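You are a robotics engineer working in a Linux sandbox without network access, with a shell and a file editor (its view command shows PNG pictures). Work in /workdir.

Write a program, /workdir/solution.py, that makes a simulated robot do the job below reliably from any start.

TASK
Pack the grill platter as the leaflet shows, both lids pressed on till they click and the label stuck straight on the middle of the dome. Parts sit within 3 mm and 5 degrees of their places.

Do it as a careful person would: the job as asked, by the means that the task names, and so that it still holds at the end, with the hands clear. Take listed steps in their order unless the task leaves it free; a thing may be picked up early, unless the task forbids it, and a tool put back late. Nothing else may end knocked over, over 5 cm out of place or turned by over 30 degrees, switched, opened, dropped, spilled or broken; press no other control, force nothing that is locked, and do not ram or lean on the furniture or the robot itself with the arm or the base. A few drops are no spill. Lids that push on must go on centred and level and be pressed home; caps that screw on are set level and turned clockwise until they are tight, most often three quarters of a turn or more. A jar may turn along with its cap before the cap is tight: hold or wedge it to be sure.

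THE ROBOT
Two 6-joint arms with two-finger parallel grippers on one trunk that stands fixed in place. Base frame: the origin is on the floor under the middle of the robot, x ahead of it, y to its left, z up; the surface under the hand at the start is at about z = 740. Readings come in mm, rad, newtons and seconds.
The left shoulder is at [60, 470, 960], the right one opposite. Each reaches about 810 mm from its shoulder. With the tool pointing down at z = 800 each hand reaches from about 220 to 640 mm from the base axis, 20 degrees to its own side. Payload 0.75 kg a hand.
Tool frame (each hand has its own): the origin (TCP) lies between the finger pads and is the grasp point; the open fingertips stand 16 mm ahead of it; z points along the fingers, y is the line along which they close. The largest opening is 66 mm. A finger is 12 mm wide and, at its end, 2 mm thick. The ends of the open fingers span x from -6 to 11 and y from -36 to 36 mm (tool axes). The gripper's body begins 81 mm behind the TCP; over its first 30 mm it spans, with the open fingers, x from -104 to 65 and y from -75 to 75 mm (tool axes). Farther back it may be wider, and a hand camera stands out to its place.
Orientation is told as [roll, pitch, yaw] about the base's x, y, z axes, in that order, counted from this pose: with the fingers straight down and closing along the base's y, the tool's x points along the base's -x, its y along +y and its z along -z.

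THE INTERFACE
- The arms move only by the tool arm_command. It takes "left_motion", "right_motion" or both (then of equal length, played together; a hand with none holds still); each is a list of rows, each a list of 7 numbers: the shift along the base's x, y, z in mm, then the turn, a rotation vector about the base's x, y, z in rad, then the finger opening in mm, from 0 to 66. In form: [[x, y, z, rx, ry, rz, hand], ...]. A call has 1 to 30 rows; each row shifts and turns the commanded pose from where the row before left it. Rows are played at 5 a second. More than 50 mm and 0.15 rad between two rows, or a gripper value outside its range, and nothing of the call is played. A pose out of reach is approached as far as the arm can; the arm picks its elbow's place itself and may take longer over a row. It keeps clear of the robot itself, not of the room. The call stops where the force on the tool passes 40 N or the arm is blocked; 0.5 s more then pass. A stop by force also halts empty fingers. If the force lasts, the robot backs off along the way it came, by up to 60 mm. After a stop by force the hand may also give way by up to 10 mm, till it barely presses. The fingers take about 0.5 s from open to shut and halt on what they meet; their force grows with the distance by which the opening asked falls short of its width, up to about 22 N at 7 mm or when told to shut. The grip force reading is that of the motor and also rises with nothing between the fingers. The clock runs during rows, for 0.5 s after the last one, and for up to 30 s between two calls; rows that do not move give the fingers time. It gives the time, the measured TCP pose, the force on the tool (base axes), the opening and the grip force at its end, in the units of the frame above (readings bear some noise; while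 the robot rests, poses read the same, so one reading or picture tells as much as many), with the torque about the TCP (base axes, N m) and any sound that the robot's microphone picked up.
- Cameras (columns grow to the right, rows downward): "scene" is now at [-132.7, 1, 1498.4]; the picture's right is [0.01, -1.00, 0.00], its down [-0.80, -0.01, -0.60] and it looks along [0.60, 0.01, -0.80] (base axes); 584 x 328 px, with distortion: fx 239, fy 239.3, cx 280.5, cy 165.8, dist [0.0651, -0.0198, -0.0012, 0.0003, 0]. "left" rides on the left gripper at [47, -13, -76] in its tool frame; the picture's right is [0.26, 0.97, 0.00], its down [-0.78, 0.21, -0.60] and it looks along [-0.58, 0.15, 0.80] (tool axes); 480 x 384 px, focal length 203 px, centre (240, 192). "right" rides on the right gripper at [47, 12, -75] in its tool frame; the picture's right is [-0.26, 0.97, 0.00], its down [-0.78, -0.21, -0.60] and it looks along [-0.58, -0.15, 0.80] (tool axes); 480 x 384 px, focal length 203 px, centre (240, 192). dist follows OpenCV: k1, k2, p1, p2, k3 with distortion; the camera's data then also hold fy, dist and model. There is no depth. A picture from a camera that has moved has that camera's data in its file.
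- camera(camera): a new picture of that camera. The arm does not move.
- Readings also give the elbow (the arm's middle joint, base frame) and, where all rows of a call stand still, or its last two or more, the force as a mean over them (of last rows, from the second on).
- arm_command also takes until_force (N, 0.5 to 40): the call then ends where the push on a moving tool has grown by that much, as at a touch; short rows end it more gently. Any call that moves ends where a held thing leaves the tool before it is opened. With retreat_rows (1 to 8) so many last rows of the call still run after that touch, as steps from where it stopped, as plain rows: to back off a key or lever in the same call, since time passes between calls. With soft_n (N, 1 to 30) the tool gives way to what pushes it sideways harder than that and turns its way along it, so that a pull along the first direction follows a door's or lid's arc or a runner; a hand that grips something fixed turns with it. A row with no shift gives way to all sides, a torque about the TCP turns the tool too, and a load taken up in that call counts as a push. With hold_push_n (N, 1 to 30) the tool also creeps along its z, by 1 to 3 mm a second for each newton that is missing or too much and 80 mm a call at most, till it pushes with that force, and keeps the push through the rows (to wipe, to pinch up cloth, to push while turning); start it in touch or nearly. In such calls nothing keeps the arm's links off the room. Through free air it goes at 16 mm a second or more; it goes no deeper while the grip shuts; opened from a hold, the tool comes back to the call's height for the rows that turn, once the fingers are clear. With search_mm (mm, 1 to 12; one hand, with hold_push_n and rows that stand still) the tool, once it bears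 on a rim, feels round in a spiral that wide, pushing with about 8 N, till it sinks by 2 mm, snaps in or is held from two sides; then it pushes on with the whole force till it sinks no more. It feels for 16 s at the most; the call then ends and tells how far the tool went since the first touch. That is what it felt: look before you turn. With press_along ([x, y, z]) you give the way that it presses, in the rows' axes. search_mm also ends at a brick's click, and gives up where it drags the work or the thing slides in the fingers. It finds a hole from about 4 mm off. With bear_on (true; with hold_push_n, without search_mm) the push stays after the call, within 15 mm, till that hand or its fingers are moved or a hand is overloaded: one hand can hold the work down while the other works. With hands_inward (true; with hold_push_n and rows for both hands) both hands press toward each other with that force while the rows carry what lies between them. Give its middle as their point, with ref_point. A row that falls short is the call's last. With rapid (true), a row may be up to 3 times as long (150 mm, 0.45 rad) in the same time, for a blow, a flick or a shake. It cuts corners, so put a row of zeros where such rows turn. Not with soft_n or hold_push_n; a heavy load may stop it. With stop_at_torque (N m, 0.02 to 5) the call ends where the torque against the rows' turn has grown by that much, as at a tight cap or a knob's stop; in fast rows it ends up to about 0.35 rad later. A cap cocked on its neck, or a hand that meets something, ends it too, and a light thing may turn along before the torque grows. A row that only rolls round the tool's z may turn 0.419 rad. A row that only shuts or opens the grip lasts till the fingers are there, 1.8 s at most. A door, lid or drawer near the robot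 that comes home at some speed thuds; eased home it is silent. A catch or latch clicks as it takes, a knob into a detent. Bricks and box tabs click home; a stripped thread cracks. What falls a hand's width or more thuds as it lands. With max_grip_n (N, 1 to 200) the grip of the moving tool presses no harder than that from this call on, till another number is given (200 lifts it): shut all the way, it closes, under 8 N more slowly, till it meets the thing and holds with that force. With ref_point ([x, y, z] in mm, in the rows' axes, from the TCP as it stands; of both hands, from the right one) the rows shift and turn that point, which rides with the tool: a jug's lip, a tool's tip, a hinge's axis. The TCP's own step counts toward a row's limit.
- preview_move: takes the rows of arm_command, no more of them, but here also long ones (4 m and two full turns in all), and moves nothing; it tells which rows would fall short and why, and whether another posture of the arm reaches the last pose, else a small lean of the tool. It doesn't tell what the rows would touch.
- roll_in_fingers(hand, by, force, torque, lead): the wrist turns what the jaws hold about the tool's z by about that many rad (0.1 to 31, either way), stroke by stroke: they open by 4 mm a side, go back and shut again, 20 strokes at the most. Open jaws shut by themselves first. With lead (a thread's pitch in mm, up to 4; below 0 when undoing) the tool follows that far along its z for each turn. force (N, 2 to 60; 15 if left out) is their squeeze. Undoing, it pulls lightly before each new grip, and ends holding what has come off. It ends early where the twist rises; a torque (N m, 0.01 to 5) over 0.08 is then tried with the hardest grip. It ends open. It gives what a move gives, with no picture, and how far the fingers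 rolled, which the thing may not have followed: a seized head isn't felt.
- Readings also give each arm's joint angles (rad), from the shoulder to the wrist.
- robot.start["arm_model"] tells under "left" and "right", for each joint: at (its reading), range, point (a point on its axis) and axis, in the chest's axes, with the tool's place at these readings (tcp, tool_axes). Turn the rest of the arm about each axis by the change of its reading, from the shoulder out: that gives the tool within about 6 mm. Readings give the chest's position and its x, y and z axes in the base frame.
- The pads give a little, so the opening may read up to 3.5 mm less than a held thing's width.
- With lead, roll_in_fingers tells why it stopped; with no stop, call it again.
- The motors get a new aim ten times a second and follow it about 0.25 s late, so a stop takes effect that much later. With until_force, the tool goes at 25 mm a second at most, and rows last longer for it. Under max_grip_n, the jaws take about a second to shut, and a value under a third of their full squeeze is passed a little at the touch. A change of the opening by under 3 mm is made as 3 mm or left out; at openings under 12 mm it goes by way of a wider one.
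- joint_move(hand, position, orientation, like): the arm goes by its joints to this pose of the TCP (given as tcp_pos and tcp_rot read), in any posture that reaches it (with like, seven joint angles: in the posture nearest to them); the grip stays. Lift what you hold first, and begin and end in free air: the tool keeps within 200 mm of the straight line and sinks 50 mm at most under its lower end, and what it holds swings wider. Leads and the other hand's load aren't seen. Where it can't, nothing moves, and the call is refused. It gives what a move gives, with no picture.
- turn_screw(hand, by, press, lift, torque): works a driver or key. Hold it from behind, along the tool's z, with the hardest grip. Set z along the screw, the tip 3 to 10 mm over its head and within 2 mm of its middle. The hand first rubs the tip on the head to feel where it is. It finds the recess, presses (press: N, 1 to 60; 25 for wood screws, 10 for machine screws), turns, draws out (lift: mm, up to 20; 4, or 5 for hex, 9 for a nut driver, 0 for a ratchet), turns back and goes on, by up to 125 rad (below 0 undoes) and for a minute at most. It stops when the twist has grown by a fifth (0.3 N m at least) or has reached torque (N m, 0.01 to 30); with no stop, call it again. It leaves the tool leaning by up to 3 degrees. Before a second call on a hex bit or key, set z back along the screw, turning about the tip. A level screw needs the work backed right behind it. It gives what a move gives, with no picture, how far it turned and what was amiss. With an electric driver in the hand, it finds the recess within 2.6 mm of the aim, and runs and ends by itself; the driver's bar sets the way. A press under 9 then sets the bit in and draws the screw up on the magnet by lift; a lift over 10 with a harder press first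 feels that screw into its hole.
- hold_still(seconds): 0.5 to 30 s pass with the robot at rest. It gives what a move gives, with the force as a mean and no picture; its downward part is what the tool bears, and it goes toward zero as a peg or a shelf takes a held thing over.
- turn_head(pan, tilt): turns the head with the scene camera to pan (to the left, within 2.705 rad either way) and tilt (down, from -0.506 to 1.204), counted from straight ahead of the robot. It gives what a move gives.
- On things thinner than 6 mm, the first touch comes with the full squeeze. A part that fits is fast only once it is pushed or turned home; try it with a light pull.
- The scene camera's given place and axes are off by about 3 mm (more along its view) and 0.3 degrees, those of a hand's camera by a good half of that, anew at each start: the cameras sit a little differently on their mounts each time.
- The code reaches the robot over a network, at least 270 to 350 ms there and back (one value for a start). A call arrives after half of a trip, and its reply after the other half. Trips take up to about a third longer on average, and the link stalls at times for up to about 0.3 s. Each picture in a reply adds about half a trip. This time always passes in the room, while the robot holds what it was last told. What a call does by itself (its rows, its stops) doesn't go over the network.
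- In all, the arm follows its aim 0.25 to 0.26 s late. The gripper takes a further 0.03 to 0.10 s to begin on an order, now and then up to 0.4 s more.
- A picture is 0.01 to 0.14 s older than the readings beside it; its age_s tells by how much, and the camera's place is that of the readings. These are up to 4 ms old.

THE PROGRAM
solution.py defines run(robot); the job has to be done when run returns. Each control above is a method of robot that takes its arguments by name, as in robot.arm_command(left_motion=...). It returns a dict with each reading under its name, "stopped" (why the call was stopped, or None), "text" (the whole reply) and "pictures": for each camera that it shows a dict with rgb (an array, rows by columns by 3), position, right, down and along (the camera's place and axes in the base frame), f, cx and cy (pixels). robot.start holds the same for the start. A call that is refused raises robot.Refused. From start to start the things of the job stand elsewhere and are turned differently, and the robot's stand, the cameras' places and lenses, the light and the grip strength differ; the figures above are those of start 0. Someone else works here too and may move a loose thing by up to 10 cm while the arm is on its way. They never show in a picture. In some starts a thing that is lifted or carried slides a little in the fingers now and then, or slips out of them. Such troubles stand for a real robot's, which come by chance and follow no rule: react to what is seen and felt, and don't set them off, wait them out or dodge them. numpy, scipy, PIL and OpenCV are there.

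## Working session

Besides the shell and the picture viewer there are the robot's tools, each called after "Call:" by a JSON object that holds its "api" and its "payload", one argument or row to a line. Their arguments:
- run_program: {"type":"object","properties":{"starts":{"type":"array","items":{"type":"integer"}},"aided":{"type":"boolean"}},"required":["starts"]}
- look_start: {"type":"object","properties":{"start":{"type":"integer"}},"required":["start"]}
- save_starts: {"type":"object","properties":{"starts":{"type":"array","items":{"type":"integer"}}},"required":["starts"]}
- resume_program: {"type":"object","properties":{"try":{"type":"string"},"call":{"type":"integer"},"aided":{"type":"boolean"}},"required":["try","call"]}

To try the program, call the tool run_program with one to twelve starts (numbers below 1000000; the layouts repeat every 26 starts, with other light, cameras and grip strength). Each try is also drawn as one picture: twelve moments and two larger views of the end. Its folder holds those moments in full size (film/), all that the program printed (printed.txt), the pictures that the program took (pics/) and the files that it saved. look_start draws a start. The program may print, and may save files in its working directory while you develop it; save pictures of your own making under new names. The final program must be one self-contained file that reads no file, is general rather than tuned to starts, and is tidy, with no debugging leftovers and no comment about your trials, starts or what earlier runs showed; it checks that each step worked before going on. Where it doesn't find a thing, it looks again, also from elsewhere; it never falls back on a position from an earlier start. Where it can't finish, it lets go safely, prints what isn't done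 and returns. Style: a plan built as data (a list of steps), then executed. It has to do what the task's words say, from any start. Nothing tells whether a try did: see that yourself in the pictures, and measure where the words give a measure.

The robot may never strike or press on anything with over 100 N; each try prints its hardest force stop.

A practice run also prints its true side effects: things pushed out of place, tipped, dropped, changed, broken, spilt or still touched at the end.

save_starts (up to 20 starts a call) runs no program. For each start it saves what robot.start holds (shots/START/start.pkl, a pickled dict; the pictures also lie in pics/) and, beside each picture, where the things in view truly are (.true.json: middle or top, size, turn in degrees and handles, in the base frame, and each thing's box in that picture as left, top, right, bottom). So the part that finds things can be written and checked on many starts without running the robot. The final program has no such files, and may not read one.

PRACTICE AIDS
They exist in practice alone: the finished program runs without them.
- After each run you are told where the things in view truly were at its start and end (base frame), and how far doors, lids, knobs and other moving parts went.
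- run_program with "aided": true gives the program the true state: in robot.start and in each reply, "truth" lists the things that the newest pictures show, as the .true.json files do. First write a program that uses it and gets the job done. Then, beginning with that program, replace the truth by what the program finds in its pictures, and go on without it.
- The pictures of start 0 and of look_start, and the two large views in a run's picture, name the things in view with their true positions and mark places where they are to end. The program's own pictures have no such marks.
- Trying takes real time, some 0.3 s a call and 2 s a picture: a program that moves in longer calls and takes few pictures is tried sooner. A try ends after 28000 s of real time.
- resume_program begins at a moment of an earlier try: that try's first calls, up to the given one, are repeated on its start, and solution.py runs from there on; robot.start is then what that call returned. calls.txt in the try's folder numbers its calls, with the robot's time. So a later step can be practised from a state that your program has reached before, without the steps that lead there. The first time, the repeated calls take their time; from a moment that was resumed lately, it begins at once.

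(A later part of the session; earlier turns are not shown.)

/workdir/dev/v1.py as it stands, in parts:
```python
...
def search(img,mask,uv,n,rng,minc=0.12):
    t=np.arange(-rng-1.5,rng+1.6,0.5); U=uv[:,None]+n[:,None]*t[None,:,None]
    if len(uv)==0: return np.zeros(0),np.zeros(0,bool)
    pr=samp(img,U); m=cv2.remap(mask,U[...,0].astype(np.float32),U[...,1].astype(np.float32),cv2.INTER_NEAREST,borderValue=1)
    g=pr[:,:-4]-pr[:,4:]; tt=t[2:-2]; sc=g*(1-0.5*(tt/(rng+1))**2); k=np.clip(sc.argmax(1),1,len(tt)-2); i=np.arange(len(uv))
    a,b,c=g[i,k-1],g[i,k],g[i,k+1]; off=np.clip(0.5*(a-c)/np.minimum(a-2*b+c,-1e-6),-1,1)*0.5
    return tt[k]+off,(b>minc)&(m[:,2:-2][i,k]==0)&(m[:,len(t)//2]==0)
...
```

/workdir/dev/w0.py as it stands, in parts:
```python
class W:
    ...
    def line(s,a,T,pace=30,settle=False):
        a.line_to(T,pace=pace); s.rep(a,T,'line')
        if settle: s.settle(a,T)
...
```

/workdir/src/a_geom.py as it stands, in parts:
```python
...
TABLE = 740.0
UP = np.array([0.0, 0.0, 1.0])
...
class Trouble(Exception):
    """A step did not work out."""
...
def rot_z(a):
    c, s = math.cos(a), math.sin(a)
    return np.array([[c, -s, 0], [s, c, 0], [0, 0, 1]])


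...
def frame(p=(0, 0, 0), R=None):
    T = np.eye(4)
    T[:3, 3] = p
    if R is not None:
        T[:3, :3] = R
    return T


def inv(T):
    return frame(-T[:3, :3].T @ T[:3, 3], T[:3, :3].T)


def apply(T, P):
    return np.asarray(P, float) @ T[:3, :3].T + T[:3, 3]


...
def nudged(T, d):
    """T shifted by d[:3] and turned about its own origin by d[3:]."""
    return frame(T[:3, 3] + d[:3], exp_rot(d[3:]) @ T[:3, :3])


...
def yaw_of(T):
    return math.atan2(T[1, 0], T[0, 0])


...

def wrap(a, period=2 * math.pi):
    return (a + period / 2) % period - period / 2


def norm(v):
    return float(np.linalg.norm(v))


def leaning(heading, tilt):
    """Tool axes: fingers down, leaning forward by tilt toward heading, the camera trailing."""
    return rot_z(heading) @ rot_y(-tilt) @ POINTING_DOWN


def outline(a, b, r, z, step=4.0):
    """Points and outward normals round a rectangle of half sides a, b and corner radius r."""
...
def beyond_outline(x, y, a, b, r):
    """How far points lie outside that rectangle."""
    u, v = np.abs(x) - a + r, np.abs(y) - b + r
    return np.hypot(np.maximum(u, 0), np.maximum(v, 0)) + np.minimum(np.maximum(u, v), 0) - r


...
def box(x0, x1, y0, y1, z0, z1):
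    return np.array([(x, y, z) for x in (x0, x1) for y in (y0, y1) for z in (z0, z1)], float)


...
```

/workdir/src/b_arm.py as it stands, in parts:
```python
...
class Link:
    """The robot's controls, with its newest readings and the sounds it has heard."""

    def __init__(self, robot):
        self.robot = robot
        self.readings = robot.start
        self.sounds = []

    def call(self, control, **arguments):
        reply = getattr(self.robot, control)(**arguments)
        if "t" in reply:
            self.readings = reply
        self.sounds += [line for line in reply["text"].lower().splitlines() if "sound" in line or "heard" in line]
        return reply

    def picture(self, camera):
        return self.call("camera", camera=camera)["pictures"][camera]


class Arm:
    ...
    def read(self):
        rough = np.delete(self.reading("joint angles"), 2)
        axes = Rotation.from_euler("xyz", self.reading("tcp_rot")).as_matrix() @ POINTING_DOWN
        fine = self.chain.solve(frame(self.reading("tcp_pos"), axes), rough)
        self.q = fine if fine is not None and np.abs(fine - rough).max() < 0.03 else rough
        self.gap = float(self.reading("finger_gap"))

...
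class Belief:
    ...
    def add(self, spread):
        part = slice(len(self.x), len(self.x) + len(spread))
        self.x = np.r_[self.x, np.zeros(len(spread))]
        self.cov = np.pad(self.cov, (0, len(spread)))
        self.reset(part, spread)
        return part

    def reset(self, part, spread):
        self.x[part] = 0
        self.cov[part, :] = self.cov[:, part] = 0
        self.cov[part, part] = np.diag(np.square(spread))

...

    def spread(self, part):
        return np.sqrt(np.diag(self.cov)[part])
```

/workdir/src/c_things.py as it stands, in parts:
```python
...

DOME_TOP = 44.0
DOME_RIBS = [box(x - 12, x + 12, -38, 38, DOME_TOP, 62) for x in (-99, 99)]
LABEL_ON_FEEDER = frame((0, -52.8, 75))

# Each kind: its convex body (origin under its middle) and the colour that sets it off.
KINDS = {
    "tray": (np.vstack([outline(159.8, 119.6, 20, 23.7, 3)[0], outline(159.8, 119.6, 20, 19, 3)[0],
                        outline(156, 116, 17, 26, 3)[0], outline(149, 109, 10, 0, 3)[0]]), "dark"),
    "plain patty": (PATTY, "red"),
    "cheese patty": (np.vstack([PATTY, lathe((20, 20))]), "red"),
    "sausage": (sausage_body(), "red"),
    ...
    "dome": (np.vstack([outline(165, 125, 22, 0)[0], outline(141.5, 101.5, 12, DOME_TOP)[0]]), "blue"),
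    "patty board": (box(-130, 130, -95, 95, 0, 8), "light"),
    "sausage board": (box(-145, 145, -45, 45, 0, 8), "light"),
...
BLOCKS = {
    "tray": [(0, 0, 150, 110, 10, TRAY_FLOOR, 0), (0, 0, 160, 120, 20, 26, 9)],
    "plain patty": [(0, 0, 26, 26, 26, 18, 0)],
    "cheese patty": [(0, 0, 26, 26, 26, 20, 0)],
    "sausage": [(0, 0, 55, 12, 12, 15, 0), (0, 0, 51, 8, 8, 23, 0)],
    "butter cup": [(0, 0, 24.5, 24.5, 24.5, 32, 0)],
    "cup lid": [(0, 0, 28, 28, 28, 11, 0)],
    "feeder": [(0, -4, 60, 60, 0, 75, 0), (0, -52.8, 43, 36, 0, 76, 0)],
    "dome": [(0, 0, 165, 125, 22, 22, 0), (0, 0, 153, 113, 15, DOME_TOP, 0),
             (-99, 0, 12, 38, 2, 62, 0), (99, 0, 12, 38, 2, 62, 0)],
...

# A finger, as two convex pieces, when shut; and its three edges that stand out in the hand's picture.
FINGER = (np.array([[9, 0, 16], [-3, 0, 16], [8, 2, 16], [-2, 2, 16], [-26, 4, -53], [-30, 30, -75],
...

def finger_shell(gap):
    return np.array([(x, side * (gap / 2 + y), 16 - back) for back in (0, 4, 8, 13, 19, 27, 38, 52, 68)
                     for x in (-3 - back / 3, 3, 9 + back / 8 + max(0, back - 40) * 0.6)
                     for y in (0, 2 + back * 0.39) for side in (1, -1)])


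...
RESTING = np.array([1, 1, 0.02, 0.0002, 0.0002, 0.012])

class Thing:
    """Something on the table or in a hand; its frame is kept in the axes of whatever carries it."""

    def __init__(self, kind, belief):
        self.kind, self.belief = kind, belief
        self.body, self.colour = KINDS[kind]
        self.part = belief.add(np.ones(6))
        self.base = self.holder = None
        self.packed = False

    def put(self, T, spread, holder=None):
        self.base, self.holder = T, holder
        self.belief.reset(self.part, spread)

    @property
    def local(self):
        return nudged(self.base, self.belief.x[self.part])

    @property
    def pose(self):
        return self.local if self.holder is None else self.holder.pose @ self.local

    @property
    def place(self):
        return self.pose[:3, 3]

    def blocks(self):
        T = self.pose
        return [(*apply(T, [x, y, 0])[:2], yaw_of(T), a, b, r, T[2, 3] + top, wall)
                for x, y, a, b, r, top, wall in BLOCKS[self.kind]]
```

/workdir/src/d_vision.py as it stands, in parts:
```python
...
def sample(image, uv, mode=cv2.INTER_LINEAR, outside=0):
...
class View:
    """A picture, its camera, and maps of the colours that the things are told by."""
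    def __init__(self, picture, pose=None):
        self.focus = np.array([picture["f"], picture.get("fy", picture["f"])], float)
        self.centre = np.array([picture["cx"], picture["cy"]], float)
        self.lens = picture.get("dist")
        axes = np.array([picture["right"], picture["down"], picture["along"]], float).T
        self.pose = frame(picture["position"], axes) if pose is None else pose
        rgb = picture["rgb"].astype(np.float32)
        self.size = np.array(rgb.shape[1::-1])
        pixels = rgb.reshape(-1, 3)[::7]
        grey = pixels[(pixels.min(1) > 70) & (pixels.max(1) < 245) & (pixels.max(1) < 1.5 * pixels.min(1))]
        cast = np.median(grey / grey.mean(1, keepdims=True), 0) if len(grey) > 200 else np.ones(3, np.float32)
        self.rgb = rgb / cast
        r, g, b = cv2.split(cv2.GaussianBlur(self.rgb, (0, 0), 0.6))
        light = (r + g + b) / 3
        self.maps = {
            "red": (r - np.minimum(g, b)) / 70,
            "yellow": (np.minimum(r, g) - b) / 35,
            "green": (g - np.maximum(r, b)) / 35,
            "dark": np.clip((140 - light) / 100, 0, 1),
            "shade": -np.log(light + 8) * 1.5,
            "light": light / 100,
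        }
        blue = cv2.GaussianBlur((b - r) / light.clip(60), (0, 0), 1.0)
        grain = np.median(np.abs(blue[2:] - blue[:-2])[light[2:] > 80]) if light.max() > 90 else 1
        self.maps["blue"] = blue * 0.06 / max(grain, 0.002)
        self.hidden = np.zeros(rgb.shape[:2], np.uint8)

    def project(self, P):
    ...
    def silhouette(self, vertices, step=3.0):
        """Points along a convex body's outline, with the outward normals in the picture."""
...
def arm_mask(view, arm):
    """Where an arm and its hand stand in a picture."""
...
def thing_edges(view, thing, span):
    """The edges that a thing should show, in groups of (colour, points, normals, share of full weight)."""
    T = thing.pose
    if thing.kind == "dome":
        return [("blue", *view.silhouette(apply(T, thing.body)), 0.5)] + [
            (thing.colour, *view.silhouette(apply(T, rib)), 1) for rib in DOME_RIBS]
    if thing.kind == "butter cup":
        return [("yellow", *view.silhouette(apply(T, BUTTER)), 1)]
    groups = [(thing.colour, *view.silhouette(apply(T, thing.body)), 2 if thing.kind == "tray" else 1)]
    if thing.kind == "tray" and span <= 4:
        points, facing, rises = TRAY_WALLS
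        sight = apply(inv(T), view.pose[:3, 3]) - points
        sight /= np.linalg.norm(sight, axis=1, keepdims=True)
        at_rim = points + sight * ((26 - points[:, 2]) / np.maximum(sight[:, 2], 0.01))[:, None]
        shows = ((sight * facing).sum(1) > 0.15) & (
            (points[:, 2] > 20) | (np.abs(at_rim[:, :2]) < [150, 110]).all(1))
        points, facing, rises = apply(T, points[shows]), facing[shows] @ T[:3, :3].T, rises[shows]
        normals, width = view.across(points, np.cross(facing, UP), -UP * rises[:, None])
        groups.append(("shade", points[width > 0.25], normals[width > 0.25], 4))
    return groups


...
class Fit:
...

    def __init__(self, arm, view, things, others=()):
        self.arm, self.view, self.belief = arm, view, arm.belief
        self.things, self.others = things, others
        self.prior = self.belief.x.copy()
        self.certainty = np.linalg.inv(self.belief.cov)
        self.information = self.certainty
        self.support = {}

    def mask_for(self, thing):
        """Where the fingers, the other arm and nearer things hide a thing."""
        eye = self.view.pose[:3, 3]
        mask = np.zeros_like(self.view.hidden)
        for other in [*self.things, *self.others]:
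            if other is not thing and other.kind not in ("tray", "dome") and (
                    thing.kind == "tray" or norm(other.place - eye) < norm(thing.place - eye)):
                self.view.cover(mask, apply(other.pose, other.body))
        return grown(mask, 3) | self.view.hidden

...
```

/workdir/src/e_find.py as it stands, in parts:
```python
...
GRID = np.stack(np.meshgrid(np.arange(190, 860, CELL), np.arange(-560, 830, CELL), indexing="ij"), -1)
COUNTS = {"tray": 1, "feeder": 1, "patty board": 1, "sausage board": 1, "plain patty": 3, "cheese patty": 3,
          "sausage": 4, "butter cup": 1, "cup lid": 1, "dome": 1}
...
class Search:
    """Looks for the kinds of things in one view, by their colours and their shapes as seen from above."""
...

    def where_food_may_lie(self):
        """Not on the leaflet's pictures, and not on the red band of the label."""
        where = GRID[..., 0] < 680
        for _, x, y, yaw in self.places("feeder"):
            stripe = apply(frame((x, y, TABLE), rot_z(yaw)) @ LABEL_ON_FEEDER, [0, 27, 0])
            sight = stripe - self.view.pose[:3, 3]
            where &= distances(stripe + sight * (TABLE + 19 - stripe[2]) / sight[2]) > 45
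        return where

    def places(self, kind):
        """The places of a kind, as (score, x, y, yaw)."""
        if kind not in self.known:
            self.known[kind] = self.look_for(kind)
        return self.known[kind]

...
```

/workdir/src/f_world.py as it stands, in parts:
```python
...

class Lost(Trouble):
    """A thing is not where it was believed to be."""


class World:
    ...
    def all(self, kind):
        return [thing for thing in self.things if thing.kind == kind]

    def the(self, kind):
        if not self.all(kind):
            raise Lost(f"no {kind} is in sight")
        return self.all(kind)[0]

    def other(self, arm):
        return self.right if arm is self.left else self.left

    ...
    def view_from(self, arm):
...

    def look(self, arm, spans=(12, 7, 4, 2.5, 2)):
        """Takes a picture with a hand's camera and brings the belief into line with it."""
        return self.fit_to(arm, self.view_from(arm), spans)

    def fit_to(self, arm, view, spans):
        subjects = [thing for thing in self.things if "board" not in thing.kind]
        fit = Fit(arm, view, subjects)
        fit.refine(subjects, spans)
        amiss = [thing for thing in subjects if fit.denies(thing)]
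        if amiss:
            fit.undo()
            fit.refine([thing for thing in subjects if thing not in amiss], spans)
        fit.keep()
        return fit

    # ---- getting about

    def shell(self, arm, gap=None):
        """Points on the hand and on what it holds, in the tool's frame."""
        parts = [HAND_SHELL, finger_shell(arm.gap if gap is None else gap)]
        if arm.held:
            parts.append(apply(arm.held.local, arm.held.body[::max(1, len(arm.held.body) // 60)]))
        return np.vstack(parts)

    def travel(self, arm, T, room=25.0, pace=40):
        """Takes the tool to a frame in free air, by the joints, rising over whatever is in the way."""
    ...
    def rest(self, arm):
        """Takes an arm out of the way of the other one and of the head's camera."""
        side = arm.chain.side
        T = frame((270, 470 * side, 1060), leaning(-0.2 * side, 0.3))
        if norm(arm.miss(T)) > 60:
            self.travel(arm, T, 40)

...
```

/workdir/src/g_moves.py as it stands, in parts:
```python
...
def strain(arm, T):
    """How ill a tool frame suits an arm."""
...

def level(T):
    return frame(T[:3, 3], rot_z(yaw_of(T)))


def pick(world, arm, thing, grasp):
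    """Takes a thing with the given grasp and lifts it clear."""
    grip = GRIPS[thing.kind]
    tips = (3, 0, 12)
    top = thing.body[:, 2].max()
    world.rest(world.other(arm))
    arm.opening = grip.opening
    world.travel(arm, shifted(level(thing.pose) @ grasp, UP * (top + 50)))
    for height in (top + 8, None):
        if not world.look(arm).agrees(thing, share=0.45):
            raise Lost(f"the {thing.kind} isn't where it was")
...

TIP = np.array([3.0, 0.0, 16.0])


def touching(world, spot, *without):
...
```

```bash
cd /workdir; python3 - <<'E'
s=open('src/c_things.py').read()
s=s.replace("DOME_TOP = 44.0\n","DOME_TOP = 45.0\nDOME_SEAT = frame((0, 0, 18.5))\nLID_SEAT = frame((0, 0, 24))\n")
s=s.replace("LABEL_ON_FEEDER = frame((0, -52.8, 75))\n","""LABEL_ON_FEEDER = frame((0, -52.8, 75))
LABEL_PAPER, LABEL_BAND = box(-42.5, 42.5, -35, 20.5, 0, 0.1), box(-42.5, 42.5, 20.5, 35, 0, 0.1)
""")
s=s.replace('''    "patty board": (box''','''    "label": (box(-42.5, 42.5, -35, 35, 0, 0.1), "white"),
    "patty board": (box''',1)
s=s.replace('''    "feeder": [(0, -4, 60, 60, 0, 75, 0), (0, -52.8, 43, 36, 0, 76, 0)],
''','''    "feeder": [(0, -4, 60, 60, 0, 75, 0)],
    "label": [(0, 0, 43, 36, 0, 1, 0)],
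''')
a=s.index("class Thing:")
s=s[:a]+'''class Thing:
    """Something on the table or in a hand; its frame is kept in the axes of whatever carries it."""

    def __init__(self, kind, belief):
        self.kind, self.belief = kind, belief
        self.body, self.colour = KINDS[kind]
        self.part = belief.add(np.ones(6))
        self.base = self.holder = self.pocket = self.origin = None
        self.lost = self.covered = False
        self.flat_from = -math.inf

    def put(self, T, spread, holder=None, about=None):
        self.base, self.holder, self.lost = T, holder, False
        self.belief.reset(self.part, np.full(6, 1e-5))
        self.unsettle(spread, about)

    def unsettle(self, spread, about=None):
        """Allows that the thing has shifted, and turned about the fingers or another point."""
        if about is None:
            about = self.local[:3, 3] if self.holder is None else TIP
        lever = np.eye(6)
        lever[:3, 3:] = np.cross(self.local[:3, 3] - about, np.eye(3))
        self.belief.cov[self.part, self.part] += lever @ np.diag(np.square(spread)) @ lever.T

    def fix_to(self, other, seat):
        self.part, self.base, self.holder = other.part, other.base @ seat, None

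    @property
    def local(self):
        return nudged(self.base, self.belief.x[self.part])

    @property
    def pose(self):
        return self.local if self.holder is None else self.holder.pose @ self.local

    @property
    def place(self):
        return self.pose[:3, 3]

    def blocks(self):
        T = self.pose
        return [(*apply(T, [x, y, 0])[:2], yaw_of(T), a, b, r, T[2, 3] + top, wall)
                for x, y, a, b, r, top, wall in BLOCKS[self.kind]]
'''
s=s.replace("# A finger, as two convex","TIP = np.array([3.0, 0.0, 16.0])\n\n# A finger, as two convex")
open('src/c_things.py','w').write(s)

s=open('src/a_geom.py').read()
s=s.replace('''def wrap(a,''','''def level(T):
    return frame(T[:3, 3], rot_z(yaw_of(T)))


def bearing(start, end):
    return math.atan2(end[1] - start[1], end[0] - start[0])


def hinged(point, R):
    """A turn about a point."""
    return frame(point, R) @ frame(-np.asarray(point, float))


def wrap(a,''')
open('src/a_geom.py','w').write(s)

s=open('src/d_vision.py').read()
s=s.replace('''            "light": light / 100,
''','''            "light": light / 100,
            "white": cv2.morphologyEx(np.minimum(g, b), cv2.MORPH_CLOSE, np.ones((7, 7))) / 100,
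''')
s=s.replace('''    if thing.kind == "butter cup":
''','''    if thing.kind == "label":
        eye = apply(inv(T), view.pose[:3, 3])
        faces = (("white", LABEL_PAPER), ("red", LABEL_BAND)) if eye[2] > 0.25 * norm(eye) else ()
        return [(colour, points[flat], normals[flat], 1) for colour, face in faces
                for points, normals in [view.silhouette(apply(T, face))]
                for flat in [apply(inv(T), points)[:, 0] > thing.flat_from]]
    if thing.kind == "butter cup":
''')
s=s.replace('''        for other in [*self.things, *self.others]:
            if other is not thing and other.kind not in ("tray", "dome") and (
                    thing.kind == "tray" or norm(other.place - eye) < norm(thing.place - eye)):
''','''        for other in self.things:
            if other is not thing and other.kind not in ("tray", "dome") and thing.kind not in ("label", "dome") and (
                    thing.kind == "tray" or other.kind == "label" or norm(other.place - eye) < norm(thing.place - eye)):
''')
s=s.replace("def __init__(self, arm, view, things, others=()):","def __init__(self, arm, view, things):").replace("self.things, self.others = things, others","self.things = things")
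open('src/d_vision.py','w').write(s)

s=open('src/b_arm.py').read()
s=s.replace('''        self.sounds += [line for line in reply["text"].lower().splitlines() if "sound" in line or "heard" in line]
''','''        heard = [line for line in reply["text"].lower().splitlines() if line.startswith("heard")]
        self.clicks += sum("click" in line or "snap" in line for line in heard)
''').replace("        self.sounds = []\n","        self.clicks = 0\n").replace("and the sounds it has heard","and a count of the clicks it has heard")
s=s.replace('''    def spread(self, part):''','''    def share(self, indices, spread):
        """Allows for one error that all of the given numbers have in common."""
        self.cov[np.ix_(indices, indices)] += spread ** 2

    def spread(self, part):''')
open('src/b_arm.py','w').write(s)

s=open('src/f_world.py').read()
s=s.replace('''class Lost(Trouble):
    """A thing is not where it was believed to be."""
''','''HEAD_TURNS = ((0.15, 0.85), (0.45, 0.8), (-0.2, 0.8))
NARROW, WIDE, WIDEST = (7, 4, 2.5, 2), (12, 7, 4, 2.5, 2), (30, 20, 12, 7, 4, 2.5, 2)


def lose(thing, how):
    thing.lost = True
    return Trouble(f"the {thing.kind} {how}")


def aimed(eye, target):
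    """The tool's frame with which a hand's camera, from the eye, has the target below the fingertips."""
    dip = math.atan2(eye[2] - target[2], norm(eye[:2] - target[:2]))
    R = leaning(bearing(eye, target), math.pi / 2 - dip - 0.35)
    return frame(eye - R @ [47, 0, -76], R)
''')
s=s.replace('raise Lost(f"no {kind} is in sight")','raise Trouble(f"no {kind} is in sight")')
s=s.replace("def look(self, arm, spans=(12, 7, 4, 2.5, 2)):","def look(self, arm, spans=WIDE):")
s=s.replace('''if "board" not in thing.kind]
        fit''','''if "board" not in thing.kind and not thing.lost and not thing.covered]
        fit''')
s=s.replace('''    # ---- getting about
''','''    def look_at(self, arm, target, distance=240, spans=WIDE):
        """Brings a hand's camera to that distance from a point, on its own arm's side, and looks."""
        back = rot_z(bearing(target, arm.chain.shoulder))[:, 0]
        for slope in np.radians([65, 55, 45, 35, 25]):
            T = aimed(target + distance * (back * math.cos(slope) + UP * math.sin(slope)), target)
            if strain(arm, T) < 3:
                break
        self.travel(arm, T)
        return self.look(arm, spans)

    # ---- finding

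    def wanting(self):
        return [kind for kind, count in COUNTS.items() if sum(not thing.lost for thing in self.all(kind)) < count]

    def look_round(self, pan, tilt):
        self.link.call("turn_head", pan=pan, tilt=tilt)
        view = View(self.link.picture("scene"))
        for arm in self.arms:
            view.hidden |= arm_mask(view, arm)
        self.take_stock(Search(view))

    def survey(self):
        """Finds whatever is not known or has been moved: with the head's camera, then with the hands'."""
        if any(arm.held for arm in self.arms):
            self.look_round(*HEAD_TURNS[0])
            if not self.wanting():
                return
        for arm in self.arms:
            self.rest(arm)
        for turn in HEAD_TURNS:
            self.look_round(*turn)
            if not self.wanting():
                return
        for arm in self.arms:
            for y in (0, 220, 440):
                if self.wanting() and not arm.held:
                    self.look_at(arm, np.array([480, y * arm.chain.side, TABLE]), 330)
                    self.take_stock(Search(self.view_from(arm)))
            self.rest(arm)
        if set(self.wanting()) - {"patty board", "sausage board"}:
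            raise Trouble("not found: " + ", ".join(self.wanting()))

    def take_stock(self, search):
        """Pairs what a search finds with the things known, and takes up what is new or lies elsewhere."""
        errors, news = [], []
        for kind, count in COUNTS.items():
            known = self.all(kind)
            if known and ("board" in kind or all(thing.holder or thing.covered for thing in known)):
                continue
            found, astray = [place[1:] for place in search.places(kind)], []
            for thing in known:
                if thing.holder is None:
                    nearest = min(found, key=lambda place: norm(thing.place[:2] - place[:2]), default=None)
                    if not thing.lost and nearest and norm(thing.place[:2] - nearest[:2]) < 24:
                        found.remove(nearest)
                        errors.append(thing.place[:2] - nearest[:2])
                    elif thing.lost or (thing.pocket is None and search.shows(thing.place)):
                        astray.append(thing)
            for thing in sorted(astray, key=lambda thing: not thing.lost)[:len(found)]:
                nearest = min(found, key=lambda place: norm(thing.place[:2] - place[:2]))
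                found.remove(nearest)
                news.append((thing, nearest))
            news += [(Thing(kind, self.belief), place) for place in found[:count - len(known)]]
        shift = np.median(errors, 0) if len(errors) > 2 else np.zeros(2)
        for thing, (x, y, yaw) in news:
            self.settle(thing, np.array([x, y]) + shift, yaw)
        if len(errors) <= 2:
            for axis in (0, 1):
                self.belief.share([thing.part.start + axis for thing, _ in news], 7.0)

    def settle(self, thing, middle, yaw):
        """Takes a thing to rest at a place, on whatever lies there."""
        new, height = thing.base is None, TABLE
        for support in self.things:
            if support.kind in ("tray", "patty board", "sausage board") and thing.kind in FOOD + ("cup lid",):
                _, _, a, b, r, top, _ = BLOCKS[support.kind][0]
                if beyond_outline(*apply(inv(support.pose), [*middle, 0])[:2], a, b, r) < 0:
                    height = TABLE + top
        if thing.kind == "tray":
            yaw = wrap(yaw + math.pi / 2, math.pi) - math.pi / 2
        elif thing.kind.endswith("patty"):
            yaw = yaw_of((self.all("patty board") + [self.left])[0].pose if new else thing.pose)
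        T = frame([*middle, height], rot_z(yaw))
        if thing.kind == "tray" and not new:
            for inside in self.things:
                if inside.pocket is not None and inside.holder is None:
                    inside.put(T @ inv(thing.pose) @ inside.pose, RESTING * [5, 5, 1, 1, 1, 2])
        fallen = not new and thing.kind in FOOD + ("cup lid",)
        thing.put(T, [5, 5, 3, 0.08, 0.08, 0.06] if fallen else RESTING * [4, 4, 1, 1, 1, 4])
        if new:
            self.things.append(thing)
        if thing.kind == "feeder":
            if new:
                self.things.append(Thing("label", self.belief))
            self.the("label").put(T @ LABEL_ON_FEEDER, [6, 6, 0.5, 0.01, 0.01, 0.06])

    # ---- getting about
''')
s=s.replace("    def shell(self, arm, gap=None):","    def shell(self, arm, gap):").replace("finger_shell(arm.gap if gap is None else gap)","finger_shell(gap)")
open('src/f_world.py','w').write(s)

s=open('src/e_find.py').read()
s=s.replace('''    def where_food_may_lie(self):''','''    def shows(self, point):
        """Whether the view has a clear sight of a place and its surroundings."""
        uv = self.view.project(point + outline(40, 40, 40, 10, 15)[0])[0]
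        return not sample(self.view.hidden, uv, cv2.INTER_NEAREST, 1).any()

    def where_food_may_lie(self):''')
s=s.replace('COUNTS = {','FOOD = ("plain patty", "cheese patty", "sausage", "butter cup")\nCOUNTS = {')
open('src/e_find.py','w').write(s)
E
grep -n "Lost\|packed\|def level" -n src/*.py
```

```text
src/a_geom.py:80:def level(T):
src/g_moves.py:161:def level(T):
src/g_moves.py:175:            raise Lost(f"the {thing.kind} isn't where it was")
src/g_moves.py:185:        raise Lost(f"the fingers shut to {arm.gap:.0f} mm on the {thing.kind}")
src/g_moves.py:210:        raise Lost(f"the {thing.kind} has left the fingers")
src/g_moves.py:267:            raise Lost(f"the {thing.kind} isn't where it was set down")
```

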